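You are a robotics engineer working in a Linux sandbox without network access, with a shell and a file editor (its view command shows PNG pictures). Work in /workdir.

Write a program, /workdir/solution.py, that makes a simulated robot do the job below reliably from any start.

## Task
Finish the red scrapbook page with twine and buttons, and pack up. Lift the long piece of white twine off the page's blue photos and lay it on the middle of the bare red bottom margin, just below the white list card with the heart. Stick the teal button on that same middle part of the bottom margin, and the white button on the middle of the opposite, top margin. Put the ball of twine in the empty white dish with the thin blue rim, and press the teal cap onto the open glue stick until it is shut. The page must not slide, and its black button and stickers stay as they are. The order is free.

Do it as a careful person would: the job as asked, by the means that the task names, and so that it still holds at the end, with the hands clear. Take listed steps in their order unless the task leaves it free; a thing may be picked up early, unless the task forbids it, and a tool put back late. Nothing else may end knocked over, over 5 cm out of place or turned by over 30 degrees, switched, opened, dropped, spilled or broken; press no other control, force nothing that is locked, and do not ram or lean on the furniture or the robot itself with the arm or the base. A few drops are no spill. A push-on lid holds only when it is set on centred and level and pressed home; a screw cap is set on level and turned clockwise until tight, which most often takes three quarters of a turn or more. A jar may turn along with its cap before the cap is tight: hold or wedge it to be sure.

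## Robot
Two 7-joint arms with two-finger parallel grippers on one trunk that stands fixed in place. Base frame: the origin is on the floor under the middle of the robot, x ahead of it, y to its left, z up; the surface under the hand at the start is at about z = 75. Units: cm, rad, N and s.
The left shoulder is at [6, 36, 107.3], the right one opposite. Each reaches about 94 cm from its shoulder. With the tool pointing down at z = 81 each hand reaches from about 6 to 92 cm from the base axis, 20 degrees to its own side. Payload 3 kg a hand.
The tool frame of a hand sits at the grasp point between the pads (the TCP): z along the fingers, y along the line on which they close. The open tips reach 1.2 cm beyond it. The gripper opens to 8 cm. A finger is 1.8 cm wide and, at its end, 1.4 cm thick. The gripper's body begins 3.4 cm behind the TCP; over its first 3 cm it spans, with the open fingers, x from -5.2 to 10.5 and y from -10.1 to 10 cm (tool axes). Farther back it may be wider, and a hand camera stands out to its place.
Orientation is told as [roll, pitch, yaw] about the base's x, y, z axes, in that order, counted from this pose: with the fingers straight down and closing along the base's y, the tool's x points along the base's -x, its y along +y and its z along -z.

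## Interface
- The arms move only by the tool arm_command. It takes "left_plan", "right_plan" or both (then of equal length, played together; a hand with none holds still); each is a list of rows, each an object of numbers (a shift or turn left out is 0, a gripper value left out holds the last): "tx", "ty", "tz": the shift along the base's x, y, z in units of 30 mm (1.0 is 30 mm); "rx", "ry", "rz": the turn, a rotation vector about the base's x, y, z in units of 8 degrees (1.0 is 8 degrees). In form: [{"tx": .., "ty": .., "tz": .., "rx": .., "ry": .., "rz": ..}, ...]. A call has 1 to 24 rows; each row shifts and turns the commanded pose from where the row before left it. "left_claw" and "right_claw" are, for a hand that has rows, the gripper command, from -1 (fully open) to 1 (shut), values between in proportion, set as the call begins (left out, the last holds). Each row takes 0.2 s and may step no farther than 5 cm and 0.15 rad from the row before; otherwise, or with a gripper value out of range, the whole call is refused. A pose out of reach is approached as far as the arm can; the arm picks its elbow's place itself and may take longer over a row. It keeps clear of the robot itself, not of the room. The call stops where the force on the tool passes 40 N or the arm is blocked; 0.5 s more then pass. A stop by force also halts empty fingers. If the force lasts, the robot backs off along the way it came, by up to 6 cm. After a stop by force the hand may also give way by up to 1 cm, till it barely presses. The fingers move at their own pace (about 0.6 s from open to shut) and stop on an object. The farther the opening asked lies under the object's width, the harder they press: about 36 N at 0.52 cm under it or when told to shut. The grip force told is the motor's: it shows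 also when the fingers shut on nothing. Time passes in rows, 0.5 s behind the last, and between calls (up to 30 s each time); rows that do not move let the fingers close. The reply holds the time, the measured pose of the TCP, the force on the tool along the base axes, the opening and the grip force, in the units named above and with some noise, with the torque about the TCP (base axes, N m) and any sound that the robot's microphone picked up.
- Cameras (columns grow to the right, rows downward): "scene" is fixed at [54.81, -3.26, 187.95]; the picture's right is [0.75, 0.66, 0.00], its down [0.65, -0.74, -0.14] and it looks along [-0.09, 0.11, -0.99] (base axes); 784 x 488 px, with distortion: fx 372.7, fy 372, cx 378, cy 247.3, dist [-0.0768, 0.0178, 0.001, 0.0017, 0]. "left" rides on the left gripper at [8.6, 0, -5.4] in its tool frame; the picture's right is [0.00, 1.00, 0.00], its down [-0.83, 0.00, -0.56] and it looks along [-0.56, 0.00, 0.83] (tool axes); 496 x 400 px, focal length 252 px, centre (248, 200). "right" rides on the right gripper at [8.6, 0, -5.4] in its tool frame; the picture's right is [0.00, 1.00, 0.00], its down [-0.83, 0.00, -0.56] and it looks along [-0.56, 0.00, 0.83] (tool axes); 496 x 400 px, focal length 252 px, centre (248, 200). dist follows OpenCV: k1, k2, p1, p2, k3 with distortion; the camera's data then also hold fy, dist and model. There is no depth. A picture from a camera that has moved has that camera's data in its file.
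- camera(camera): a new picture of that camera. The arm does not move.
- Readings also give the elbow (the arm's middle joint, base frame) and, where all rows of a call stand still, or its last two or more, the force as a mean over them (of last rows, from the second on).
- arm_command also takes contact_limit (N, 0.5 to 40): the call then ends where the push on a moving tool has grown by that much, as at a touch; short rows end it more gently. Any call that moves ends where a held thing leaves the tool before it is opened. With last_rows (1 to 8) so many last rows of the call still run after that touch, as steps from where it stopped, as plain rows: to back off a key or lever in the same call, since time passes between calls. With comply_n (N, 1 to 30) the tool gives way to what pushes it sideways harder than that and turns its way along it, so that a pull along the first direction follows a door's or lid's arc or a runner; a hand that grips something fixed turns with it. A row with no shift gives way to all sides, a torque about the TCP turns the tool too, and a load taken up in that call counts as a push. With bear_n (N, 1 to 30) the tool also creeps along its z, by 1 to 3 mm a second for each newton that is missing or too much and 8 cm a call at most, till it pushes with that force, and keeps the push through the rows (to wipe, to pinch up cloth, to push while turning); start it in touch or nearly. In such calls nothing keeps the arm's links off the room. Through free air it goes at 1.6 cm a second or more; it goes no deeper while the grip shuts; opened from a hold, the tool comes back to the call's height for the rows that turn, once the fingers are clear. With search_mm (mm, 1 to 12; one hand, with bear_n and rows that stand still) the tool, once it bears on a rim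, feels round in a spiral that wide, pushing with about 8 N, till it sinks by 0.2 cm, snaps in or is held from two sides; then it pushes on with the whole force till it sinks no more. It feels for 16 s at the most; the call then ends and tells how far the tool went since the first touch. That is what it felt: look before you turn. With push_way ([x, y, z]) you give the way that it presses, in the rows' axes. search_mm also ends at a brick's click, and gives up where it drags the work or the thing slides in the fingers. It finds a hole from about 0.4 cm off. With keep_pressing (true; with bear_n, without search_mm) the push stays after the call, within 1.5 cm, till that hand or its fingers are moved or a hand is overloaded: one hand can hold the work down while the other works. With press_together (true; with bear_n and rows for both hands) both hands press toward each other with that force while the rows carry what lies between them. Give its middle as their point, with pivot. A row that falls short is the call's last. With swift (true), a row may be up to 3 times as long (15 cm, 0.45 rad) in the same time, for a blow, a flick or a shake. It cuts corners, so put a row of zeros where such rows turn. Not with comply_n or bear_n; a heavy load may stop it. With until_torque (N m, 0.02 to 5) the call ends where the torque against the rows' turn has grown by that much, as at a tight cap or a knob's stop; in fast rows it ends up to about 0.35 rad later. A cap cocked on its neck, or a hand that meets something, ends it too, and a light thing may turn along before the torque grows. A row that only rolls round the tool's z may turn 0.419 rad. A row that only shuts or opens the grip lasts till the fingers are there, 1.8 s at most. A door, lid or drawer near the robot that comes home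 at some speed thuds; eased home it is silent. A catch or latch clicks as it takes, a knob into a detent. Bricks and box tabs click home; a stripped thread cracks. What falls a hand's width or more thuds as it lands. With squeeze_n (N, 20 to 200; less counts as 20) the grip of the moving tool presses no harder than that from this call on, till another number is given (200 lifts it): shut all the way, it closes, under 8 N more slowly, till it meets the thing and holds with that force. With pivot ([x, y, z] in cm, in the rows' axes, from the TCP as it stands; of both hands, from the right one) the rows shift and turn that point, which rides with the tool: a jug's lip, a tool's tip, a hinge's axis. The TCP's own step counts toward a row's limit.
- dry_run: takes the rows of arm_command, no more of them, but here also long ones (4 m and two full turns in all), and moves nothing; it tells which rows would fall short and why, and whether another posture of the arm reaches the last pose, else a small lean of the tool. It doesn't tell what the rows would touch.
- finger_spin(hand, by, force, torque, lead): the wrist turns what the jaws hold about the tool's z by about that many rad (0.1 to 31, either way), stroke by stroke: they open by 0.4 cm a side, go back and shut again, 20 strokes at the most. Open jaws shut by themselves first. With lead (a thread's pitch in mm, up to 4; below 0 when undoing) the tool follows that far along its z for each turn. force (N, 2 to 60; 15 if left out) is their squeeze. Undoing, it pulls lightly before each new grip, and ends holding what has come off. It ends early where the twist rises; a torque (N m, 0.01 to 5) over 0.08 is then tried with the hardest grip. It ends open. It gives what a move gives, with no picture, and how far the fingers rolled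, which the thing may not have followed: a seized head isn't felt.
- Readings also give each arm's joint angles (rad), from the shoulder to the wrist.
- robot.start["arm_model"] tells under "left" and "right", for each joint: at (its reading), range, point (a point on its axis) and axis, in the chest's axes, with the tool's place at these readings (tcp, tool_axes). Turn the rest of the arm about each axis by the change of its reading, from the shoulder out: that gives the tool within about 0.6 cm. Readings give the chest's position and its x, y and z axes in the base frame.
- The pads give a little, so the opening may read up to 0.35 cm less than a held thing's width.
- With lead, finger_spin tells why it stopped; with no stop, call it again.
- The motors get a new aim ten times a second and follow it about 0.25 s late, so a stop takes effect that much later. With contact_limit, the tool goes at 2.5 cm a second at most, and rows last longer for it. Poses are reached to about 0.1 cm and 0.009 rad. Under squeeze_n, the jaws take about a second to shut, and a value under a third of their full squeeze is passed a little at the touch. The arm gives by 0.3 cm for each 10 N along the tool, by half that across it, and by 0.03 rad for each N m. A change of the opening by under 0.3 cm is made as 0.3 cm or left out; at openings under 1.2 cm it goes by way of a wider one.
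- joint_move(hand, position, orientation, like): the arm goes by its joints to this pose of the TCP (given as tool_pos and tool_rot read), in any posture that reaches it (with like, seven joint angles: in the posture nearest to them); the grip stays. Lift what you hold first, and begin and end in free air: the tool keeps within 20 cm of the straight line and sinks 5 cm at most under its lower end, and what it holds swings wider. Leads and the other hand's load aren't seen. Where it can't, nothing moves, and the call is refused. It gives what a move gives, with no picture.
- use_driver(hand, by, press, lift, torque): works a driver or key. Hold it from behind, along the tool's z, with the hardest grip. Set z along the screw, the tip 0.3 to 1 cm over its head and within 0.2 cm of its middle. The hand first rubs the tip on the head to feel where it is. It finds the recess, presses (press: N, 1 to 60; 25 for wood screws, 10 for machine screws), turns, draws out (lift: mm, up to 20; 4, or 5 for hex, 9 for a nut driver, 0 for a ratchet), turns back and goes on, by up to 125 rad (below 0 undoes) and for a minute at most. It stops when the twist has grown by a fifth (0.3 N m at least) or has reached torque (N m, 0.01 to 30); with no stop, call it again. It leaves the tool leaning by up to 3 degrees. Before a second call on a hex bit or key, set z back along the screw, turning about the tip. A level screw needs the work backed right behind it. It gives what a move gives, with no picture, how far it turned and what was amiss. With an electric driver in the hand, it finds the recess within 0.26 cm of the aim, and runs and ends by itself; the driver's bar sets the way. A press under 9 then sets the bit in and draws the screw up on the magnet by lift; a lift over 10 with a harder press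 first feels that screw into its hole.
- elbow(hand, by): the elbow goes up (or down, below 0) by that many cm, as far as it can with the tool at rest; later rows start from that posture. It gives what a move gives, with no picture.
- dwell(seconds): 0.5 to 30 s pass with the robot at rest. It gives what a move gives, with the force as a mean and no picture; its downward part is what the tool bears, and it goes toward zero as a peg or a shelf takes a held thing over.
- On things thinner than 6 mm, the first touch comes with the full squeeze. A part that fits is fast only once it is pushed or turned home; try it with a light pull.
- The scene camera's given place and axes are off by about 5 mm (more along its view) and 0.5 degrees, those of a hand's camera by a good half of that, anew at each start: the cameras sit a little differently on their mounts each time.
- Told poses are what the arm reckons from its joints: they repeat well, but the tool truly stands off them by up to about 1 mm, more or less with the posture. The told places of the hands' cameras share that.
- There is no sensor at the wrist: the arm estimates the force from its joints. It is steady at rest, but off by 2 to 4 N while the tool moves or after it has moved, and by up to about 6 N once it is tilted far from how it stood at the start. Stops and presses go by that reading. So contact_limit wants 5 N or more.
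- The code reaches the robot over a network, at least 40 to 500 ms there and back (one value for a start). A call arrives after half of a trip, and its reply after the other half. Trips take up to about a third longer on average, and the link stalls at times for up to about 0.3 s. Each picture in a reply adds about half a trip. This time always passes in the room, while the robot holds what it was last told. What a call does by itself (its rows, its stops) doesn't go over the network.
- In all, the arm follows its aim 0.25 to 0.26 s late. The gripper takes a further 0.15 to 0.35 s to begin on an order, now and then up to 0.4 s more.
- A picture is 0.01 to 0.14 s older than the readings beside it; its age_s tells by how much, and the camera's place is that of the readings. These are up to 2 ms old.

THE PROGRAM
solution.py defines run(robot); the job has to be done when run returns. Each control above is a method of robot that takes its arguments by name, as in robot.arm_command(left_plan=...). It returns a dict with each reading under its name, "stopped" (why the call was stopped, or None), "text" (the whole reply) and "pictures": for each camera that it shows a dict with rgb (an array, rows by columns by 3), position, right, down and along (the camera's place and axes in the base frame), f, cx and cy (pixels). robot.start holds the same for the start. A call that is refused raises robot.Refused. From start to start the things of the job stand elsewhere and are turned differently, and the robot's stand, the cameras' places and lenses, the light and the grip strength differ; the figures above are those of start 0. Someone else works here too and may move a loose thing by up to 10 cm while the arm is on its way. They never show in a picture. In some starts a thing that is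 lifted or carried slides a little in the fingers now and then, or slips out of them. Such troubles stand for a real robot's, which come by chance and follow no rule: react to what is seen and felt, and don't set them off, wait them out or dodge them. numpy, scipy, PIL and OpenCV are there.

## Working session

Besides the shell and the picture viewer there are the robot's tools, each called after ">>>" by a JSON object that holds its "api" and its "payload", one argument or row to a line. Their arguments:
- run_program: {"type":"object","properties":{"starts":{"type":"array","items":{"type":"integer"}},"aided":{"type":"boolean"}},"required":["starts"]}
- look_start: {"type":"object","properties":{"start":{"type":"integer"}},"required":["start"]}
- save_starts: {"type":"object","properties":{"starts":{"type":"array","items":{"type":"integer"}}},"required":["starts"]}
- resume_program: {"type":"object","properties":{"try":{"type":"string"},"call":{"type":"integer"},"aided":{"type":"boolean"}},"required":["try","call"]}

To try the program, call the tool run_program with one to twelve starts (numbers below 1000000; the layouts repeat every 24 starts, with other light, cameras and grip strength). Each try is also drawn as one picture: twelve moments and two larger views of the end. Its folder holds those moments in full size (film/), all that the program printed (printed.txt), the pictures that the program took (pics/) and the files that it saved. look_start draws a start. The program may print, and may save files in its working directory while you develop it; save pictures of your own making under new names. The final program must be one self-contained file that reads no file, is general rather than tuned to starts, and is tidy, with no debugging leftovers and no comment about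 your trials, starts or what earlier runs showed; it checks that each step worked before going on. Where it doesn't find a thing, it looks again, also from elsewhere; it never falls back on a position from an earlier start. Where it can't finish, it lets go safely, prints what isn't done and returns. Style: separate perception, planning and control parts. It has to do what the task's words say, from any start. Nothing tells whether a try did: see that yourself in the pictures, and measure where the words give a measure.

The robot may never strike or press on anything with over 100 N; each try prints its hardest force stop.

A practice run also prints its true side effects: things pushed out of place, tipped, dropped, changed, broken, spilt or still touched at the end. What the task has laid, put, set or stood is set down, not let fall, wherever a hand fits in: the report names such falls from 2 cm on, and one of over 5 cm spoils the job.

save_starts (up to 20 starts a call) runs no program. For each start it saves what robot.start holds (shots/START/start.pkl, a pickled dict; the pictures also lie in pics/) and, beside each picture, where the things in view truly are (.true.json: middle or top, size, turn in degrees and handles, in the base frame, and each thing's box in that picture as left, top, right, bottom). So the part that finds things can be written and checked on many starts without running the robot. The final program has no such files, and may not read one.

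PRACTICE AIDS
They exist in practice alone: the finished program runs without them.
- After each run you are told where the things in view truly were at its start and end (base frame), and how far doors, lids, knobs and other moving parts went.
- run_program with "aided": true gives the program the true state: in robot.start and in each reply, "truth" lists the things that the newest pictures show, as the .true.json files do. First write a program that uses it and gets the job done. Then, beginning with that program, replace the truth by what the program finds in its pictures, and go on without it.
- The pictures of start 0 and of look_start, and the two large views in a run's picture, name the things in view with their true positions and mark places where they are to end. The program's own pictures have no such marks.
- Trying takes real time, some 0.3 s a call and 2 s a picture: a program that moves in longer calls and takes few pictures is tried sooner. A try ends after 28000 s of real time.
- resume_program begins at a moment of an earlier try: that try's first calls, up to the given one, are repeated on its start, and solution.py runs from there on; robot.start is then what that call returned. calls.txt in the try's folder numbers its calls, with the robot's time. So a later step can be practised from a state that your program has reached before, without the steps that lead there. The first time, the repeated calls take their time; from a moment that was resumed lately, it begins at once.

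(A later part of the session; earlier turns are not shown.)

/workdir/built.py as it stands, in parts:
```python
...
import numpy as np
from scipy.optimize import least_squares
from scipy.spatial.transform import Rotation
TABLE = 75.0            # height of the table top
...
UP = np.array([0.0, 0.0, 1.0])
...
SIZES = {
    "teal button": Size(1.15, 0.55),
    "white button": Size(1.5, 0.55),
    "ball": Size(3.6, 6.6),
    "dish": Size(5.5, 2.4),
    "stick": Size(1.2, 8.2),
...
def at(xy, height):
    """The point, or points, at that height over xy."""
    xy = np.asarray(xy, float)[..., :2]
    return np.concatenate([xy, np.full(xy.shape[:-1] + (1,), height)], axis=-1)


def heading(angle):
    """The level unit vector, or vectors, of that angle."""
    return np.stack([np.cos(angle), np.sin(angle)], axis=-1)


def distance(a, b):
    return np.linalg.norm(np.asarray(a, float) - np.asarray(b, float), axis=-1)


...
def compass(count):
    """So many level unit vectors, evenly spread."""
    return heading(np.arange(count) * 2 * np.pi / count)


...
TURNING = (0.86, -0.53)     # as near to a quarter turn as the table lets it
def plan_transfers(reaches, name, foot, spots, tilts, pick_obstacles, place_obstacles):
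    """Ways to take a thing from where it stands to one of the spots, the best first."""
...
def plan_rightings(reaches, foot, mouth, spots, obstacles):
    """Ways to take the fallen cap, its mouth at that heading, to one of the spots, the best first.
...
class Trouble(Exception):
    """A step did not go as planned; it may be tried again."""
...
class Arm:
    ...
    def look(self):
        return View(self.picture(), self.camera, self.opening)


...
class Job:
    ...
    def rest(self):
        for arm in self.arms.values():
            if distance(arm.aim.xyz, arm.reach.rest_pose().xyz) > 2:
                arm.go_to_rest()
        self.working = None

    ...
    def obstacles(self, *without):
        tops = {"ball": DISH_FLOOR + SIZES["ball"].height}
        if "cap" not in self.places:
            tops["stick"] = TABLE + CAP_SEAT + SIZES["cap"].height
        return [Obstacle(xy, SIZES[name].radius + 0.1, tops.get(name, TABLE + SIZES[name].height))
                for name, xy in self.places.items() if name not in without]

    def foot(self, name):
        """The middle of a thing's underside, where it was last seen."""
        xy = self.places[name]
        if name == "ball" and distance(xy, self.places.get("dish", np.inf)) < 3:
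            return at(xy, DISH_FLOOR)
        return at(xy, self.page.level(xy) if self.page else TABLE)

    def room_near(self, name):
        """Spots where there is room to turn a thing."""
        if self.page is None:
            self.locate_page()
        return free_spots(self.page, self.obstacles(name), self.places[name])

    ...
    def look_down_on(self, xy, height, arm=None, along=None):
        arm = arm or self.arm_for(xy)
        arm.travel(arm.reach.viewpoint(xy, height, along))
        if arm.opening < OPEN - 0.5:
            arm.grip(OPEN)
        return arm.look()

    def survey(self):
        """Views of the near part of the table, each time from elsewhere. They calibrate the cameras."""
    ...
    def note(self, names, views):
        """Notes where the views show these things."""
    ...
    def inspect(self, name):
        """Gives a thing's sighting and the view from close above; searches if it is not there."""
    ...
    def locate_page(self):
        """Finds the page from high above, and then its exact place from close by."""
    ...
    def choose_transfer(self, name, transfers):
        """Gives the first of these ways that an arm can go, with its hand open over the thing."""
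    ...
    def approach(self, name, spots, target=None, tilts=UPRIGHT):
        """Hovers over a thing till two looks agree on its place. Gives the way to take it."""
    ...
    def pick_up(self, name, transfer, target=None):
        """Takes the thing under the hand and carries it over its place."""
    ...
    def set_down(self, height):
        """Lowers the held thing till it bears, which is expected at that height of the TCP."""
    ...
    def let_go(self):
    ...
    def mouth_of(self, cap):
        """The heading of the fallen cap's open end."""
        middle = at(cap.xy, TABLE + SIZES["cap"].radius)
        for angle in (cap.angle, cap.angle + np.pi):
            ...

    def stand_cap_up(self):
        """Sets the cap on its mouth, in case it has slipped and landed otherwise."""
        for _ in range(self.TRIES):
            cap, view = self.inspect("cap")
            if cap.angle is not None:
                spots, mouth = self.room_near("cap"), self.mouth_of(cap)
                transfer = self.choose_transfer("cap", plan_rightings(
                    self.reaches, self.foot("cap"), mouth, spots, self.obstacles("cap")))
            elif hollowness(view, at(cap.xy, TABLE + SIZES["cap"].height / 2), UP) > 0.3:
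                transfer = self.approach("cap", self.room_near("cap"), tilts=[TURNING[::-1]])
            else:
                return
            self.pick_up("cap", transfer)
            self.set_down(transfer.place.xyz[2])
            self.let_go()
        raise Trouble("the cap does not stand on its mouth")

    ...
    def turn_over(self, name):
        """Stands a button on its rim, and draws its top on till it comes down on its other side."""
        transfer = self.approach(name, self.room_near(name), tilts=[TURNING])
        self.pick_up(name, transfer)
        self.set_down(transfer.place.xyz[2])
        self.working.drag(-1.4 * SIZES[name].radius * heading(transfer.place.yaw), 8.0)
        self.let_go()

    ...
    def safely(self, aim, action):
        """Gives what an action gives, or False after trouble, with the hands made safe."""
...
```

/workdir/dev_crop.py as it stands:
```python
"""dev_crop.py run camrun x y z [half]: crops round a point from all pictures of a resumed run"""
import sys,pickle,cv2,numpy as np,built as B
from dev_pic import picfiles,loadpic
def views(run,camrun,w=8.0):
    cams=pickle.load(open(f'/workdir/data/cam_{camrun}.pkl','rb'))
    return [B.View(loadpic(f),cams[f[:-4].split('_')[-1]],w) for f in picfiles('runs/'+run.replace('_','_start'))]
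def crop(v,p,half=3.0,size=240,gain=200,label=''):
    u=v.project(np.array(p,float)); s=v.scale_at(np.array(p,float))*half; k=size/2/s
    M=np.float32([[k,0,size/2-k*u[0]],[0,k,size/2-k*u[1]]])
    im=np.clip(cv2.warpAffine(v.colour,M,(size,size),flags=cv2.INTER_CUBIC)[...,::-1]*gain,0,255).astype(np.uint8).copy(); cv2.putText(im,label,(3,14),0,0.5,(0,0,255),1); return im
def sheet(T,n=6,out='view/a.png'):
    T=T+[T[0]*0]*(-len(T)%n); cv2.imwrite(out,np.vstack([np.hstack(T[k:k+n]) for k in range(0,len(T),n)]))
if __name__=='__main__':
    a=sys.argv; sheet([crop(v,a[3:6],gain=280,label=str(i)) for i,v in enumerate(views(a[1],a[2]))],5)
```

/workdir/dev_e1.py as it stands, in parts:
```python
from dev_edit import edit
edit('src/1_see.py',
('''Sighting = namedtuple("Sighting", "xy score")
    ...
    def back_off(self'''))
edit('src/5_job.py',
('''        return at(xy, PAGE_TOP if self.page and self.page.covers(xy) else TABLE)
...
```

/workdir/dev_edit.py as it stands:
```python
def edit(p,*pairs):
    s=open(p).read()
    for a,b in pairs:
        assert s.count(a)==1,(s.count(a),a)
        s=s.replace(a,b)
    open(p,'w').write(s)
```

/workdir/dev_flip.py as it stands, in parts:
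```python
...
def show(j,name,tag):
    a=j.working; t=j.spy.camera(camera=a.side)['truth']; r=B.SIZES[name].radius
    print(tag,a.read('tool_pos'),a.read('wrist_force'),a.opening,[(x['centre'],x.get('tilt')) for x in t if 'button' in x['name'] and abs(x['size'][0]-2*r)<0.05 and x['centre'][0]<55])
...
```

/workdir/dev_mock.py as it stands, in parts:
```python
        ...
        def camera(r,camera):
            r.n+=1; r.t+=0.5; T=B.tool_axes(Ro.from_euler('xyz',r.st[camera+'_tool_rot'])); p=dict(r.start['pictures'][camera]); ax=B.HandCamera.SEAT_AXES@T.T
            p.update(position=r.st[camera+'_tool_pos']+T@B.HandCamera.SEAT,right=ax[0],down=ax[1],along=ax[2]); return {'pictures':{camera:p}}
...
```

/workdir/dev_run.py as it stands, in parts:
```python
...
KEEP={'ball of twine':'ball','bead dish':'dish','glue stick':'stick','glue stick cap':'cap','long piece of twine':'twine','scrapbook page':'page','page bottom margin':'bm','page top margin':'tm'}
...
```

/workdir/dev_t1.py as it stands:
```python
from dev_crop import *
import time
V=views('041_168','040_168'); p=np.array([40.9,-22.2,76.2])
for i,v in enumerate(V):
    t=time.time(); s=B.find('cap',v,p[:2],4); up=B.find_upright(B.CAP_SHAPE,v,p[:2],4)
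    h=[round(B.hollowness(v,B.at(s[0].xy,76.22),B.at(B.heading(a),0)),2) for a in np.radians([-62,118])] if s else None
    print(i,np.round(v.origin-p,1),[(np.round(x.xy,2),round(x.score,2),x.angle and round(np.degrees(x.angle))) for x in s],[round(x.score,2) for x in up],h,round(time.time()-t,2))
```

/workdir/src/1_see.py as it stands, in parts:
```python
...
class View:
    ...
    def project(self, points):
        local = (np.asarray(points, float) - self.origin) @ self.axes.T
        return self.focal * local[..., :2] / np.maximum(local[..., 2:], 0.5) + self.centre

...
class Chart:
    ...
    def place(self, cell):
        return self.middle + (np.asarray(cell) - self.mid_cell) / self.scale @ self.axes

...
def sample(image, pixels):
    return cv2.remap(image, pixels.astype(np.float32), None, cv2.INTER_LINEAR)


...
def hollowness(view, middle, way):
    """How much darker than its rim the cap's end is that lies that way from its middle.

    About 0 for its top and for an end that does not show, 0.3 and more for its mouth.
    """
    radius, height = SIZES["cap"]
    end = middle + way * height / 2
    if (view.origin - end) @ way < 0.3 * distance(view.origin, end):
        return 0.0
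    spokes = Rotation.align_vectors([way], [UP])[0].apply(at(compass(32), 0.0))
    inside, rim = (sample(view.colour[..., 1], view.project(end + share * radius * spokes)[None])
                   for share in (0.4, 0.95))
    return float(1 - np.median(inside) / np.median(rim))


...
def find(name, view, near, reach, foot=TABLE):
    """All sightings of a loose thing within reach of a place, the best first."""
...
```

```bash
cd /workdir && cat > dev_e2.py <<'E'
from dev_edit import edit
edit('src/1_see.py',
('''    About 0 for its top and for an end that does not show, 0.3 and more for its mouth.
''','''    About 0 for its top, 0.3 and more for its mouth; None if that end does not show.
'''),
('''    if (view.origin - end) @ way < 0.3 * distance(view.origin, end):
        return 0.0
    spokes = Rotation.align_vectors([way], [UP])[0].apply(at(compass(32), 0.0))
    inside, rim = (sample(view.colour[..., 1], view.project(end + share * radius * spokes)[None])
                   for share in (0.4, 0.95))
    return float(1 - np.median(inside) / np.median(rim))
''','''    spokes = radius * compass(32) @ null_space([way]).T
    rings = view.project(end + np.array([0.4 * spokes, 0.92 * spokes]))
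    if (view.origin - end) @ way < 0.3 * distance(view.origin, end) or not sample(view.clear, rings).all():
        return None
    inside, rim = np.median(sample(view.colour[..., 1], rings), axis=1)
    return float(1 - inside / rim)
'''))
edit('src/0_head.py',('from scipy.optimize','from scipy.linalg import null_space\nfrom scipy.optimize'))
edit('src/5_job.py',
('''        middle = at(cap.xy, TABLE + SIZES["cap"].radius)
        for angle in (cap.angle, cap.angle + np.pi):
            ...
''','''        stands = [(cap.xy + 12 * heading(end + aside), end)
                  for end in (cap.angle, cap.angle + np.pi) for aside in (-0.4, 0.4)]
        for xy, end in sorted(stands, key=lambda stand: abs(stand[0][0] - 45)):     # easy reach first
            view = self.look_down_on(xy, 21, along=end + np.pi / 2)
            for seen in find("cap", view, cap.xy, 1.0):
                hollow = hollowness(view, at(seen.xy, TABLE + SIZES["cap"].radius), at(heading(end), 0.0))
                if seen.score > 0.8 and hollow is not None:
                    return end if hollow > 0.3 else end + np.pi
        raise Trouble("the ends of the fallen cap do not show")
'''),
('''            elif hollowness(view, at(cap.xy, TABLE + SIZES["cap"].height / 2), UP) > 0.3:''',
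 '''            elif (hollowness(view, at(cap.xy, TABLE + SIZES["cap"].height / 2), UP) or 0.0) > 0.3:'''))
E
python dev_e2.py && ./dev_build.sh && python dev_t1.py && cat > dev_rec.py <<'E'
"""Makes the fallen states on purpose and records views of them."""
import built as B, dev_run, numpy as np, pickle
def tr(j,side=None):
    t=j.arms['left'].robot.camera(camera=side or j.working.side).get('truth') or []; o={}
    for x in t:
        n=dev_run.KEEP.get(x['name'])
        if x['name']=='self-adhesive button': n={2.3:'teal button',3.0:'white button'}.get(x['size'][0])
        if n in B.SIZES: o[n]=x
    return o
def say(j,*a): f=j.arms['left'].robot.f; f.write('## '+' '.join(map(str,a))+'\n'); f.flush()
def main(j):
    V=[]; keep=lambda tag,v,xy:(V.append((tag,v,np.array(xy[:2]))),pickle.dump(V,open('views.pkl','wb')))
    j.note(B.SIZES,j.survey()); j.locate_page()
    def button(name):
        j.turn_over(name); v=j.look_down_on(j.places[name],26); t=tr(j)[name]; xy=np.array(t.get('centre',t.get('top'))[:2]); say(j,name,t); j.places[name]=xy
        keep(name+' top26',v,xy); keep(name+' off30',j.look_down_on(xy+(8,9),30),xy); keep(name+' off26',j.look_down_on(xy+(3,-7),26),xy)
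        for tilt in (0.0,0.45,0.86):
            T=B.plan_transfers({j.working.side:j.working.reach},name,j.foot(name),j.room_near(name),[(tilt,tilt)],j.obstacles(name),j.obstacles(name))
            if T: j.choose_transfer(name,T); keep(name+' hover%.2f'%tilt,j.working.look(),xy)
    def cap():
        c,v=j.inspect('cap'); keep('cap up',v,c.xy); say(j,'up',c,B.hollowness(v,B.at(c.xy,76.75),B.UP))
        t=j.approach('cap',j.room_near('cap'),tilts=[B.TURNING[::-1]]); j.pick_up('cap',t); say(j,'touch',j.set_down(t.place.xyz[2])); j.let_go()
        for k in range(3):
            c,v=j.inspect('cap'); keep('cap lying',v,c.xy); say(j,'lying',c,tr(j).get('cap'))
            if c.angle is None: break
            m=j.mouth_of(c); say(j,'mouth',m,t.place.yaw)
            t=j.choose_transfer('cap',B.plan_rightings(j.reaches,j.foot('cap'),m+np.pi,j.room_near('cap'),j.obstacles('cap'))); say(j,t)
            j.pick_up('cap',t); say(j,'touch',j.set_down(t.place.xyz[2])); j.let_go()
        say(j,'hollow',B.hollowness(v,B.at(c.xy,76.75),B.UP))
        j.stand_cap_up(); say(j,'end',tr(j).get('cap'))
    j.safely('cap',cap)
    for name in('teal button','white button'): j.safely(name,lambda:button(name))
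    j.rest()
E
cat > solution.py <<'E'
import sys; sys.path.insert(0,'/workdir')
import dev_run, dev_rec
def run(robot): dev_run.run(robot,main=dev_rec.main)
E
```

```text
Traceback (most recent call last):
  File "/workdir/dev_t1.py", line 6, in <module>
    h=[round(B.hollowness(v,B.at(s[0].xy,76.22),B.at(B.heading(a),0)),2) for a in np.radians([-62,118])] if s else None
       ~~~~~^^^^^^^^^^^^^^^^^^^^^^^^^^^^^^^^^^^^^^^^^^^^^^^^^^^^^^^^^^^^
TypeError: type NoneType doesn't define __round__ method
```

```bash
cd /workdir && sed -i 's/h=\[round(B.hollowness(v,B.at(s\[0\].xy,76.22),B.at(B.heading(a),0)),2)/h=[round(B.hollowness(v,B.at(s[0].xy,76.22),B.at(B.heading(a),0)) or -9,2)/' dev_t1.py; python dev_t1.py | cut -c1-150; cat > dev_rec.py <<'E'
"""Makes the fallen states on purpose and records views of them."""
import built as B, dev_run, numpy as np, pickle
def tr(j,side=None):
    t=j.arms['left'].robot.camera(camera=side or j.working.side).get('truth') or []; o={}
    for x in t:
        n=dev_run.KEEP.get(x['name'])
        if x['name']=='self-adhesive button': n={2.3:'teal button',3.0:'white button'}.get(x['size'][0])
        if n in B.SIZES: o[n]=x
    return o
def say(j,*a): f=j.arms['left'].robot.f; f.write('## '+' '.join(map(str,a))+'\n'); f.flush()
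def main(j):
    V=[]; keep=lambda tag,v,xy:(V.append((tag,v,np.array(xy[:2]))),pickle.dump(V,open('views.pkl','wb')))
    j.note(B.SIZES,j.survey()); j.locate_page()
    def button(name):
        j.turn_over(name); v=j.look_down_on(j.places[name],26); t=tr(j)[name]; xy=np.array(t.get('centre',t.get('top'))[:2]); say(j,name,t); j.places[name]=xy
        keep(name+' top26',v,xy); keep(name+' off30',j.look_down_on(xy+(8,9),30),xy); keep(name+' off26',j.look_down_on(xy+(3,-7),26),xy)
        for tilt in (0.0,0.45,0.86):
            T=B.plan_transfers({j.working.side:j.working.reach},name,j.foot(name),j.room_near(name),[(tilt,tilt)],j.obstacles(name),j.obstacles(name))
            if T: j.choose_transfer(name,T); keep(name+' hover%.2f'%tilt,j.working.look(),xy)
    def cap():
        c,v=j.inspect('cap'); keep('cap up',v,c.xy); say(j,'up',c,B.hollowness(v,B.at(c.xy,76.75),B.UP))
        t=j.approach('cap',j.room_near('cap'),tilts=[B.TURNING[::-1]]); j.pick_up('cap',t); say(j,'touch',j.set_down(t.place.xyz[2])); j.let_go()
        for k in range(3):
            c,v=j.inspect('cap'); keep('cap lying',v,c.xy); say(j,'lying',c,tr(j).get('cap'))
            if c.angle is None: break
            m=j.mouth_of(c); say(j,'mouth',m,t.place.yaw)
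            t=j.choose_transfer('cap',B.plan_rightings(j.reaches,j.foot('cap'),m+np.pi,j.room_near('cap'),j.obstacles('cap'))); say(j,t)
            j.pick_up('cap',t); say(j,'touch',j.set_down(t.place.xyz[2])); j.let_go()
        say(j,'hollow',B.hollowness(v,B.at(c.xy,76.75),B.UP))
        j.stand_cap_up(); say(j,'end',tr(j).get('cap'))
    j.safely('cap',cap)
    for name in('teal button','white button'): j.safely(name,lambda:button(name))
    j.rest()
E
cat solution.py
```

```text
0 [ 1.3 13.3 20.6] [(array([ 40.79, -22.07]), 0.92, 124)] [0.66] [-9, 0.06] 0.09
1 [ 1.2  0.4 15.4] [(array([ 40.83, -22.12]), 0.94, 124)] [0.64] [-9, -9] 0.13
2 [ 1.2  0.4 15.4] [(array([ 40.83, -22.12]), 0.94, 124)] [0.64] [-9, -9] 0.13
3 [-13.5  -0.3  16.1] [(array([ 40.94, -22.14]), 0.89, 124)] [0.56] [-9, -9] 0.08
4 [-9.3 -9.5 16.1] [(array([ 40.8 , -22.06]), 0.94, 124)] [] [-9, -9] 0.08
5 [  0.2 -13.2  16.1] [(array([ 40.75, -22.11]), 0.93, 124)] [0.69] [0.68, -9] 0.08
6 [ 9.4 -9.2 16.1] [(array([ 40.75, -22.22]), 0.94, 124)] [0.81] [0.48, -9] 0.08
7 [13.2  0.3 16.1] [(array([ 40.79, -22.24]), 0.93, 124)] [0.56] [-9, -9] 0.08
8 [ 9.2  9.7 16.1] [(array([ 40.89, -22.27]), 0.94, 124)] [] [-9, -9] 0.08
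9 [-9.8  9.3 16.2] [(array([ 40.93, -22.16]), 0.9, 124)] [0.77] [-9, 0.05] 0.08
import sys; sys.path.insert(0,'/workdir')
import dev_run, dev_rec
def run(robot): dev_run.run(robot,main=dev_rec.main)
```

>>> {"api": "run_program", "payload": {
  "starts": [164,165,166,167],
  "aided": true
}}

```text
start 164: the program ran to its end; ended at 304 s after 146 calls; force stops 0; side effects: button white tipped; glue stick/cap tipped; picture: runs/044_start164/film.png
truly, at the start (base frame, cm): long piece of twine middle [67.8, -8.0, 75.5]; page bottom margin top [56.8, 0.5, 75.0], turned -95.0 degrees; self-adhesive button middle [38.0, -2.6, 75.3], turned -36.0 degrees; page top margin top [82.5, -5.4, 75.0], turned -95.0 degrees; self-adhesive button middle [28.5, 5.5, 75.3], turned 173.0 degrees; ball of twine middle [27.9, 20.2, 78.3], turned -99.0 degrees; bead dish middle [44.1, 28.7, 76.2], turned -49.0 degrees; glue stick middle [31.1, -25.3, 79.1], turned 23.0 degrees; brown tape roll middle [68.7, 23.6, 75.3], turned -90.0 degrees; paper film frame middle [63.2, 30.6, 75.3], its own corners [[61.7, 31.2, 75.2], [62.1, 29.4, 75.2], [64.6, 30.1, 75.3], [64.2, 31.9, 75.3]], 100% lying open; film strip paper middle [59.3, 29.0, 75.0], its own corners [[56.6, 29.8, 75.0], [57.7, 26.6, 75.0], [62.0, 28.1, 75.0], [61.0, 31.4, 75.0]], 100% lying open; round paper tag middle [62.7, 32.9, 75.3], its own corners [[60.7, 34.8, 75.2], [60.7, 30.8, 75.3], [64.7, 31.0, 75.4], [64.7, 35.1, 75.3]], 100% lying open; paper camera middle [59.3, 31.2, 75.2], its own corners [[57.5, 33.4, 75.2], [56.4, 30.8, 75.2], [61.1, 29.0, 75.2], [62.2, 31.5, 75.3]], 100% lying open; paper pennant middle [59.6, 31.7, 75.2], its own corners [[58.3, 31.7, 75.2], [58.3, 31.5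, 75.2], [61.3, 30.5, 75.3], [60.4, 33.1, 75.2]], 100% lying open; spare zip pull middle [68.9, 33.5, 75.5], turned -116.0 degrees; paper clock face middle [59.5, 31.6, 75.1], its own corners [[58.1, 33.0, 75.1], [58.1, 30.1, 75.1], [61.0, 30.2, 75.2], [61.0, 33.1, 75.2]], 100% lying open
truly, at the end (base frame, cm): long piece of twine middle [67.8, -8.0, 75.5]; page bottom margin top [56.8, 0.5, 75.0], turned -95.0 degrees; self-adhesive button middle [37.6, -4.6, 75.3], turned 127.0 degrees; page top margin top [82.5, -5.4, 75.0], turned -95.0 degrees; self-adhesive button middle [41.4, 9.1, 75.3], turned 60.0 degrees; ball of twine middle [27.9, 20.2, 78.3], turned -99.0 degrees; bead dish middle [44.1, 28.7, 76.2], turned -49.0 degrees; glue stick middle [31.1, -25.3, 79.1], turned 23.0 degrees; glue stick cap middle [40.6, -35.1, 76.3], turned 92.0 degrees; paper word strip middle [56.0, 36.4, 75.1], its own corners [[55.8, 37.8, 75.1], [55.7, 35.0, 75.1], [56.2, 34.9, 75.1], [56.3, 37.8, 75.1]], 100% lying open; card strip middle [58.0, -61.5, 75.0], turned -93.0 degrees; paper label middle [56.9, 35.8, 75.2], its own corners [[56.9, 37.2, 75.2], [56.4, 34.5, 75.2], [56.9, 34.3, 75.2], [57.4, 37.1, 75.2]], 100% lying open; starry paper card middle [58.8, 37.6, 75.1], its own corners [[56.7, 41.1, 75.1], [56.2, 33.6, 75.1], [61.0, 34.1, 75.2], [61.2, 41.6, 75.2]], 100% lying open; white tape roll middle [59.4, 36.8, 75.7], turned -90.0 degrees; black paper offcut middle [56.6, 33.6, 75.0], its own corners [[52.5, 34.3, 75.0], [55.8, 30.1, 75.0], [60.4, 32.5, 75.0], [57.6, 37.7, 75.0]], 100% lying open; paper ticket middle [59.5, 36.9, 75.2], its own corners [[57.6, 37.7, 75.2], [59.5, 34.7, 75.2], [61.4, 36.0, 75.3], [59.4, 39.0, 75.2]], 100% lying open
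To cap: no hand can take the cap to its place.

start 165: the program ran to its end; ended at 334 s after 143 calls; force stops 0; side effects: button white tipped; glue stick/cap tipped; picture: runs/044_start165/film.png
truly, at the start (base frame, cm): long piece of twine middle [67.8, -8.1, 75.5]; page bottom margin top [56.8, 0.4, 75.0], turned -95.0 degrees; self-adhesive button middle [33.5, -14.8, 75.3], turned 159.0 degrees; page top margin top [82.5, -5.4, 75.0], turned -95.0 degrees; self-adhesive button middle [28.5, 6.1, 75.3], turned -30.0 degrees; ball of twine middle [30.1, 29.4, 78.3], turned -130.0 degrees; bead dish middle [34.6, 45.5, 76.2], turned -32.0 degrees; glue stick middle [29.1, -24.9, 79.1], turned 170.0 degrees; film strip paper middle [59.3, 28.9, 75.0], its own corners [[56.6, 29.8, 75.0], [57.7, 26.6, 75.0], [62.0, 28.1, 75.0], [61.0, 31.3, 75.0]], 100% lying open; paper camera middle [59.3, 31.2, 75.2], its own corners [[57.5, 33.4, 75.2], [56.4, 30.8, 75.2], [61.1, 28.9, 75.2], [62.2, 31.5, 75.3]], 100% lying open; paper clock face middle [59.5, 31.6, 75.1], its own corners [[58.1, 32.9, 75.1], [58.1, 30.1, 75.1], [61.0, 30.2, 75.2], [61.0, 33.1, 75.2]], 100% lying open; paper pennant middle [59.6, 31.7, 75.2], its own corners [[58.3, 31.7, 75.2], [58.3, 31.5, 75.2], [61.4, 30.5, 75.3], [60.4, 33.1, 75.2]], 100% lying open; black paper offcut middle [56.6, 33.6, 75.0], its own corners [[52.5, 34.2, 75.0], [55.8, 30.1, 75.0], [60.4, 32.5, 75.0], [57.6, 37.7, 75.0]], 100% lying open; small paper flag middle [57.4, 34.3, 75.2], its own corners [[57.0, 34.0, 75.2], [57.0, 33.9, 75.2], [57.8, 33.6, 75.2], [57.7, 35.7, 75.2]], 100% lying open; paper film frame middle [63.2, 30.6, 75.3], its own corners [[61.7, 31.1, 75.2], [62.1, 29.4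, 75.2], [64.6, 30.1, 75.3], [64.2, 31.9, 75.3]], 100% lying open; paper label middle [56.9, 35.8, 75.2], its own corners [[56.9, 37.2, 75.2], [56.4, 34.5, 75.2], [56.9, 34.3, 75.2], [57.4, 37.1, 75.2]], 100% lying open
truly, at the end (base frame, cm): long piece of twine middle [67.8, -8.1, 75.5]; page bottom margin top [56.8, 0.4, 75.0], turned -95.0 degrees; self-adhesive button middle [32.4, -9.7, 75.3], turned -81.0 degrees; page top margin top [82.5, -5.4, 75.0], turned -95.0 degrees; self-adhesive button middle [31.2, 3.9, 75.3], turned 158.0 degrees; ball of twine middle [30.1, 29.4, 78.3], turned -130.0 degrees; bead dish middle [34.6, 45.5, 76.2], turned -32.0 degrees; glue stick middle [29.1, -24.9, 79.1], turned 170.0 degrees; glue stick cap middle [40.8, -30.6, 76.3], turned 99.0 degrees; card strip middle [58.0, -61.5, 75.0], turned -93.0 degrees; starry paper card middle [58.8, 37.6, 75.1], its own corners [[56.7, 41.1, 75.1], [56.3, 33.6, 75.1], [61.0, 34.1, 75.2], [61.2, 41.6, 75.2]], 100% lying open; white tape roll middle [59.5, 36.8, 75.7], turned -90.0 degrees; black paper offcut middle [56.6, 33.6, 75.0], its own corners [[52.5, 34.2, 75.0], [55.8, 30.1, 75.0], [60.4, 32.5, 75.0], [57.6, 37.7, 75.0]], 100% lying open; paper ticket middle [59.5, 36.9, 75.2], its own corners [[57.6, 37.7, 75.2], [59.5, 34.7, 75.2], [61.4, 36.0, 75.3], [59.4, 39.0, 75.2]], 100% lying open; seat ticket middle [59.2, 36.1, 75.2], its own corners [[58.0, 38.3, 75.2], [58.6, 33.6, 75.2], [60.2, 33.9, 75.2], [60.1, 38.6, 75.2]], 100% lying open; blank photo paper middle [58.0, 66.5, 75.0], turned -84.0 degrees
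truly, parts that move: right wall lamp head turns from -35 (shut) to 35 (open) degrees: 0 at the start, 0 to 0 on the way, 0 at the end
To cap: no hand can take the cap to its place.

start 166: the program ran to its end; ended at 305 s after 136 calls; force stops 0; side effects: button teal tipped; button white tipped; glue stick/cap tipped; picture: runs/044_start166/film.png
truly, at the start (base frame, cm): long piece of twine middle [67.8, -3.1, 75.5]; page bottom margin top [56.8, 5.4, 75.0], turned -95.0 degrees; self-adhesive button middle [31.1, 0.2, 75.3], turned -52.0 degrees; page top margin top [82.5, -0.4, 75.0], turned -95.0 degrees; self-adhesive button middle [24.7, 3.9, 75.3], turned -146.0 degrees; ball of twine middle [43.2, 28.9, 78.3], turned -155.0 degrees; bead dish middle [28.4, 19.5, 76.2], turned 0.0 degrees; glue stick middle [28.5, -20.9, 79.1], turned -1.0 degrees; glue stick cap middle [42.0, -24.0, 76.7], turned -90.0 degrees; self-adhesive button middle [67.0, -28.5, 75.3], turned -90.0 degrees; self-adhesive button middle [67.5, -33.5, 75.3], turned -65.0 degrees; film strip paper middle [59.3, 33.9, 75.0], its own corners [[56.6, 34.8, 75.0], [57.7, 31.6, 75.0], [62.0, 33.1, 75.0], [61.0, 36.3, 75.0]], 100% lying open; brown tape roll middle [68.7, 28.6, 75.3], turned -90.0 degrees; self-adhesive button middle [62.1, 7.5, 75.4], turned -70.0 degrees; ticket booth sticker middle [68.3, -8.1, 75.6], turned -90.0 degrees; short piece of twine middle [64.1, 8.7, 75.3]
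truly, at the end (base frame, cm): long piece of twine middle [67.8, -3.1, 75.5]; page bottom margin top [56.8, 5.4, 75.0], turned -95.0 degrees; self-adhesive button middle [32.6, 0.4, 75.3], turned 180.0 degrees; page top margin top [82.5, -0.4, 75.0], turned -95.0 degrees; self-adhesive button middle [43.0, 9.3, 75.3], turned -168.0 degrees; ball of twine middle [43.2, 28.9, 78.3], turned -155.0 degrees; bead dish middle [28.4, 19.5, 76.2], turned 0.0 degrees; glue stick middle [28.5, -20.9, 79.1], turned -1.0 degrees; glue stick cap middle [27.0, -33.3, 76.3], turned -54.0 degrees; card strip middle [58.0, -56.5, 75.0], turned -93.0 degrees; black paper offcut middle [56.6, 38.6, 75.0], its own corners [[52.5, 39.2, 75.0], [55.8, 35.1, 75.0], [60.4, 37.5, 75.0], [57.6, 42.7, 75.0]], 100% lying open; starry paper card middle [58.8, 42.6, 75.1], its own corners [[56.7, 46.1, 75.1], [56.3, 38.6, 75.1], [61.0, 39.1, 75.2], [61.2, 46.6, 75.2]], 100% lying open; white tape roll middle [59.5, 41.8, 75.7], turned -90.0 degrees; paper ticket middle [59.5, 41.9, 75.2], its own corners [[57.6, 42.7, 75.2], [59.6, 39.7, 75.2], [61.4, 41.0, 75.3], [59.4, 44.0, 75.2]], 100% lying open; seat ticket middle [59.2, 41.1, 75.2], its own corners [[58.0, 43.3, 75.2], [58.6, 38.6, 75.2], [60.2, 38.9, 75.2], [60.1, 43.6, 75.2]], 100% lying open; paper camera middle [59.3, 36.2, 75.2], its own corners [[57.5, 38.4, 75.2], [56.4, 35.8, 75.2], [61.1, 33.9, 75.2], [62.2, 36.5, 75.3]], 100% lying open
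truly, parts that move: punch lever turns from -14 (shut) to 0 (open) degrees: -14 at the start, -14 to -14 on the way, -14 at the end; press crank turns from 0 (shut) to 360 (open) degrees: 0 at the start, 0 to 0 on the way, 0 at the end; punch ram slides from -1 (shut) to 14 (open) mm: 12.2 at the start, 12.2 to 12.2 on the way, 12.2 at the end
To cap: the right hand was stopped in row 6 (right hand): the held thing left the tool; the commanded pose is now the measured one.

start 167: the program ran to its end; ended at 228 s after 93 calls; force stops 0; side effects: button teal tipped; button white tipped; button white on the floor; button white was dropped, not set down; picture: runs/044_start167/film.png
truly, at the start (base frame, cm): long piece of twine middle [67.8, -3.1, 75.5]; page bottom margin top [56.8, 5.4, 75.0], turned -95.0 degrees; self-adhesive button middle [45.2, -15.0, 75.3], turned -48.0 degrees; page top margin top [82.5, -0.4, 75.0], turned -95.0 degrees; self-adhesive button middle [26.2, -8.6, 75.3], turned -170.0 degrees; ball of twine middle [34.7, 15.6, 78.3], turned -123.0 degrees; bead dish middle [37.5, 48.0, 76.2], turned 90.0 degrees; glue stick middle [38.7, -17.9, 79.1], turned -61.0 degrees; glue stick cap middle [42.0, -24.0, 76.7], turned -90.0 degrees; self-adhesive button middle [67.0, -28.5, 75.3], turned -90.0 degrees; self-adhesive button middle [67.5, -33.5, 75.3], turned -65.0 degrees; ticket booth sticker middle [68.3, -8.1, 75.6], turned -90.0 degrees; card middle [76.0, -33.0, 75.0], turned -86.0 degrees; brown tape roll middle [68.7, 28.6, 75.3], turned -90.0 degrees; short piece of twine middle [64.1, 8.7, 75.3]; film strip paper middle [59.3, 33.9, 75.0], its own corners [[56.6, 34.8, 75.0], [57.7, 31.6, 75.0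], [62.0, 33.1, 75.0], [61.0, 36.3, 75.0]], 100% lying open
truly, at the end (base frame, cm): long piece of twine middle [67.8, -3.1, 75.5]; page bottom margin top [56.8, 5.4, 75.0], turned -95.0 degrees; self-adhesive button middle [17.1, -32.8, 0.3], turned 113.0 degrees; page top margin top [82.5, -0.4, 75.0], turned -95.0 degrees; self-adhesive button middle [23.1, -7.5, 75.3], turned -65.0 degrees; ball of twine middle [34.7, 15.6, 78.3], turned -123.0 degrees; bead dish middle [37.5, 48.0, 76.2], turned 90.0 degrees; glue stick middle [38.7, -17.9, 79.1], turned -61.0 degrees; paper word strip middle [56.0, 41.4, 75.1], its own corners [[55.8, 42.8, 75.1], [55.7, 40.0, 75.1], [56.2, 39.9, 75.1], [56.3, 42.8, 75.1]], 100% lying open; paper label middle [56.9, 40.8, 75.2], its own corners [[56.9, 42.2, 75.2], [56.4, 39.5, 75.2], [56.9, 39.3, 75.2], [57.4, 42.1, 75.2]], 100% lying open; card strip middle [58.0, -56.5, 75.0], turned -93.0 degrees; black paper offcut middle [56.6, 38.6, 75.0], its own corners [[52.5, 39.2, 75.0], [55.8, 35.1, 75.0], [60.4, 37.5, 75.0], [57.6, 42.7, 75.0]], 100% lying open; starry paper card middle [58.8, 42.6, 75.1], its own corners [[56.7, 46.1, 75.1], [56.3, 38.6, 75.1], [61.0, 39.1, 75.2], [61.2, 46.6, 75.2]], 100% lying open; white tape roll middle [59.5, 41.8, 75.7], turned -90.0 degrees; paper ticket middle [59.5, 41.9, 75.2], its own corners [[57.6, 42.7, 75.2], [59.6, 39.7, 75.2], [61.4, 41.0, 75.3], [59.4, 44.0, 75.2]], 100% lying open; seat ticket middle [59.2, 41.1, 75.2], its own corners [[58.0, 43.3, 75.2], [58.6, 38.6, 75.2], [60.2, 38.9, 75.2], [60.1, 43.6, 75.2]], 100% lying open
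To cap: the cap met nothing to stand on.
To teal button: the right hand was stopped in row 24 (right hand): the held thing left the tool; the commanded pose is now the measured one.
To white button: the right hand was stopped in row 6 (right hand): the held thing left the tool; the commanded pose is now the measured one.
```

```bash
cd /workdir && sed -E 's/ \{(twine|page|bm|tm|ball|dish|stick|cap|teal|white)[^}]*\}//; s/ q\[.*\]//' runs/044_start167/log.txt | grep -v "^ *\(find_page\|drift\|most_agreed\)" | sed -n '28,120p' | cut -c1-230
```

```text
26 locate_page/look_down_on/travel arm r22  t61.4 p[ 62.2    4.37 105.84] F[-1.3  1.6  0.7] w7.99 g0.1
27 locate_page/look_down_on/look cam r 
28 locate_page/page_view/look_down_on/travel arm r24  t67.2 p[61.57  3.   90.5 ] F[0.  0.8 0.5] w7.99 g0.0
29 locate_page/page_view/look_down_on/travel arm r5  t68.7 p[61.57  2.96 83.52] F[0.4 0.6 0.1] w7.99 g0.1
30 locate_page/page_view/look_down_on/look cam r 
31 inspect/look_down_on/travel arm r13  t72.0 p[ 47.6  -22.1   86.78] F[-1.6  0.1 -0.7] w7.99 g0.0
32 inspect/look_down_on/look cam r 
   find cap [ 42.07 -23.98] 0.95
## up Sighting(xy=array([ 42.07, -23.98]), score=0.9519006609916687, angle=None) -0.005698561668395996
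33 approach/choose_transfer/grip arm r1 {'squeeze_n': 200, 'right_claw': -0.15} t73.5 p[ 47.6  -22.1   86.78] F[-1.7  0.  -0.6] w4.59 g0.0
34 approach/choose_transfer/travel arm r24  t78.9 p[ 42.15 -24.01  82.95] F[ 0.7  1.8 -0.2] w4.59 g0.1
35 approach/choose_transfer/travel arm r1  t79.6 p[ 42.16 -24.    82.97] F[ 0.8  1.9 -0.1] w4.59 g0.1
36 approach/choose_transfer/reaches dry r9  every row is in reach
37 approach/look cam r 
   find cap [ 41.97 -23.93] 0.93
38 approach/travel arm r3  t80.9 p[ 41.95 -23.93  82.98] F[0.4 1.8 0.3] w4.59 g0.0
39 approach/look cam r 
   find cap [ 41.97 -23.93] 0.93
40 pick_up/descend arm r15 {'contact_limit': 8.0} t84.6 p[ 41.99 -23.96  78.08] F[ 0.9  1.  -0.1] w4.59 g0.0
41 pick_up/grip arm r1 {'squeeze_n': 25, 'right_claw': 1.0} t86.3 p[ 41.96 -23.98  78.08] F[0.2 1.1 0. ] w2.44 g22.1
42 pick_up/carry arm r16  t90.1 p[ 41.97 -23.93  87.55] F[0.9 1.5 0.6] w2.44 g22.1
43 pick_up/carry arm r24  t95.5 p[ 42.01 -34.98  87.67] F[-0.4  1.1 -0.4] w2.44 g22.6
44 pick_up/carry arm r2  t96.4 p[ 42.   -35.    87.68] F[-0.1  0.4 -0.4] w2.44 g22.6
45 set_down/descend arm r22 {'contact_limit': 8.0} t101.3 p[ 41.95 -35.06  80.05] F[ 0.3  0.5 -1.1] w2.44 g22.6
46 set_down/lower_to_touch arm r24 {'contact_limit': 5.0} t106.7 p[ 41.99 -35.09  78.4 ] F[ 0.1 -0.8 -0.3] w2.44 g22.4
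47 set_down/lower_to_touch arm r24 {'contact_limit': 5.0} t112.0 p[ 41.97 -35.01  76.77] F[0.3 0.5 2.2] w2.44 g22.3
48 set_down/lower_to_touch arm r5 {'contact_limit': 5.0} t113.6 p[ 42.13 -35.02  76.55] F[0.5 0.9 4.6] w2.44 g22.9
49 put_back/carry arm r19  t118.0 p[ 41.99 -35.01  87.6 ] F[-0.4  1.3 -2.2] w2.44 g22.8
50 put_back/carry arm r24  t123.3 p[ 42.01 -23.97  87.69] F[0.4 0.7 0.7] w2.44 g22.3
51 put_back/carry arm r2  t124.3 p[ 41.96 -23.95  87.64] F[0.1 0.4 1.4] w2.44 g22.0
52 put_back/set_down/descend arm r22 {'contact_limit': 8.0} t129.2 p[ 42.01 -23.96  80.03] F[-0.4  0.1  1.9] w2.44 g21.9
53 put_back/set_down/lower_to_touch arm r24 {'contact_limit': 5.0} t134.6 p[ 41.98 -23.93  78.4 ] F[0.2 2.3 0.6] w2.44 g22.1
54 put_back/set_down/lower_to_touch arm r24 {'contact_limit': 5.0} t136.4 p[ 42.01 -23.92  78.16] F[ 0.6  1.8 -0.9] w2.44 g22.8 STOP stopped in row 7 (right hand): the force on the tool changed by as much as was asked; the command
55 put_back/let_go/grip arm r1 {'squeeze_n': 200, 'right_claw': -0.15} t137.4 p[ 42.   -23.92  78.16] F[ 0.4  1.7 -1. ] w4.62 g0.1
56 put_back/let_go/back_off arm r10  t139.9 p[ 41.96 -23.97  83.04] F[-2.1  0.3  1.1] w4.62 g0.0
57 withdraw/grip arm r1 {'squeeze_n': 200, 'right_claw': -0.41} t141.1 p[ 41.95 -23.97  83.05] F[-0.2  0.8 -1.1] w5.62 g0.1
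58 withdraw/back_off arm r12  t144.1 p[ 41.94 -23.96  90.12] F[-0.1  1.2 -0.7] w5.62 g0.0
59 rest/go_to_rest/travel arm r22  t149.0 p[ 38.01 -49.97 108.3 ] F[-0.9  1.1 -0.6] w5.62 g0.1
60 turn_over/approach/choose_transfer/grip arm r1 {'squeeze_n': 200, 'right_claw': 0.0} t150.3 p[ 38.01 -49.96 108.3 ] F[-0.9  1.2 -0.5] w4.03 g0.0
61 turn_over/approach/choose_transfer/travel arm r20  t154.8 p[26.63 -8.18 81.45] F[ 0.1  4.  -0.8] w4.03 g0.0
62 turn_over/approach/choose_transfer/reaches dry r11  every row is in reach
63 turn_over/approach/look cam r 
   find teal button [26.22 -8.59] 0.79
64 turn_over/approach/travel arm r3  t156.2 p[26.53 -8.31 81.58] F[-1.3  2.5 -1.9] w4.03 g0.1
65 turn_over/approach/look cam r 
   find teal button [26.23 -8.59] 0.85
66 turn_over/pick_up/descend arm r13 {'contact_limit': 8.0} t159.4 p[26.53 -8.14 77.55] F[-0.5  0.6 -0.4] w4.03 g0.0
67 turn_over/pick_up/lower_to_touch arm r23 {'contact_limit': 5.0} t163.8 p[26.56 -8.2  76.47] F[-1.1  0.5 -0.5] w4.03 g0.1 STOP stopped in row 19 (right hand): the force on the tool changed by as much as was asked; the commanded 
68 turn_over/pick_up/back_off arm r3  t164.9 p[26.54 -8.2  76.58] F[ 0.6  1.4 -2.9] w4.03 g0.0
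69 turn_over/pick_up/grip arm r1 {'squeeze_n': 25, 'right_claw': 1.0} t166.5 p[26.54 -8.2  76.57] F[ 0.6  1.4 -2.9] w2.18 g22.0
70 turn_over/pick_up/carry arm r5  t168.0 p[26.54 -8.17 78.46] F[-2.3  1.6 -2. ] w2.18 g22.1
71 turn_over/pick_up/carry arm r24  t173.4 p[30.46 -5.91 78.54] F[ 0.   1.2 -1.3] w1.63 g0.1 STOP stopped in row 24 (right hand): the held thing left the tool; the commanded pose is now the measured one
72 withdraw/grip arm r1 {'squeeze_n': 200, 'right_claw': 0.34} t174.5 p[30.45 -5.9  78.54] F[ 0.1  1.4 -0.7] w2.63 g0.0
73 withdraw/back_off arm r19  t178.9 p[30.45 -5.97 89.91] F[ 0.3  0.  -0.7] w2.63 g0.1
74 rest/go_to_rest/travel arm r24  t184.2 p[ 38.76 -48.22 107.55] F[-1.2  0.1 -1.2] w2.63 g0.0
75 rest/go_to_rest/travel arm r4  t185.6 p[ 37.96 -49.92 108.23] F[-0.7  0.4  1.6] w2.63 g0.1
76 rest/go_to_rest joi r {'hand': 'right', 'position': [38.0, -50.01, 108.28], 'orientation': [0.0, 0.0, 0.0], 'like': [0.13736, -0.07854, 0.09023, 2.2595, 0.00855, 0.96133, 0.22166]} t190.9 p[ 37.96 -50.02 108.3 ] F[0.3 0.9 0.5] 
77 turn_over/approach/choose_transfer/grip arm r1 {'squeeze_n': 200, 'right_claw': -0.15} t191.9 p[ 37.97 -50.02 108.31] F[0.4 0.8 0.4] w4.62 g0.1
78 turn_over/approach/choose_transfer/travel arm r17  t195.9 p[ 45.67 -14.7   81.56] F[-1.8  0.8 -2.2] w4.62 g0.1
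79 turn_over/approach/choose_transfer/reaches dry r10  every row is in reach
80 turn_over/approach/look cam r 
   find white button [ 45.21 -14.97] 0.91
81 turn_over/approach/travel arm r3  t197.2 p[ 45.71 -14.82  81.43] F[ 0.   2.7 -1.6] w4.62 g0.1
82 turn_over/approach/look cam r 
   find white button [ 45.23 -14.97] 0.93
83 turn_over/pick_up/descend arm r12 {'contact_limit': 8.0} t200.3 p[ 45.53 -14.82  77.62] F[-0.6 -0.4 -1. ] w4.62 g0.0
84 turn_over/pick_up/lower_to_touch arm r24 {'contact_limit': 5.0} t204.7 p[ 45.59 -14.81  76.46] F[ 0.3  1.7 -0.3] w4.62 g0.0 STOP stopped in row 19 (right hand): the force on the tool changed by as much as was asked; the command
85 turn_over/pick_up/back_off arm r3  t205.8 p[ 45.59 -14.82  76.56] F[-0.4  1.9 -0.9] w4.62 g0.0
86 turn_over/pick_up/grip arm r1 {'squeeze_n': 25, 'right_claw': 1.0} t207.4 p[ 45.59 -14.82  76.56] F[-0.3  2.  -1.1] w2.89 g22.7
87 turn_over/pick_up/carry arm r17  t211.5 p[ 45.6  -14.79  86.76] F[-0.5  1.2 -1.7] w2.89 g22.1
88 turn_over/pick_up/carry arm r24  t216.9 p[ 34.33 -33.02  86.78] F[ 0.2  1.2 -0.3] w2.89 g23.3
89 turn_over/pick_up/carry arm r6  t218.3 p[ 31.72 -35.01  86.77] F[ 0.2  1.5 -0.9] w1.66 g0.0 STOP stopped in row 6 (right hand): the held thing left the tool; the commanded pose is now the measured one HEARD thud
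90 withdraw/grip arm r1 {'squeeze_n': 200, 'right_claw': 0.33} t219.5 p[ 31.7  -35.01  86.76] F[-0.1  0.1 -1.9] w2.66 g0.1 HEARD thud, thud
91 withdraw/back_off arm r7  t221.4 p[ 31.71 -35.04  90.04] F[-1.2  1.8 -1.5] w2.66 g0.1
92 rest/go_to_rest/travel arm r24  t226.8 p[ 37.96 -49.28 107.55] F[-0.4  0.8 -1.7] w2.66 g0.0
93 rest/go_to_rest/travel arm r4  t228.2 p[ 37.99 -49.92 108.28] F[ 1.6  1.  -1.7] w2.66 g0.0
cpu 20
```

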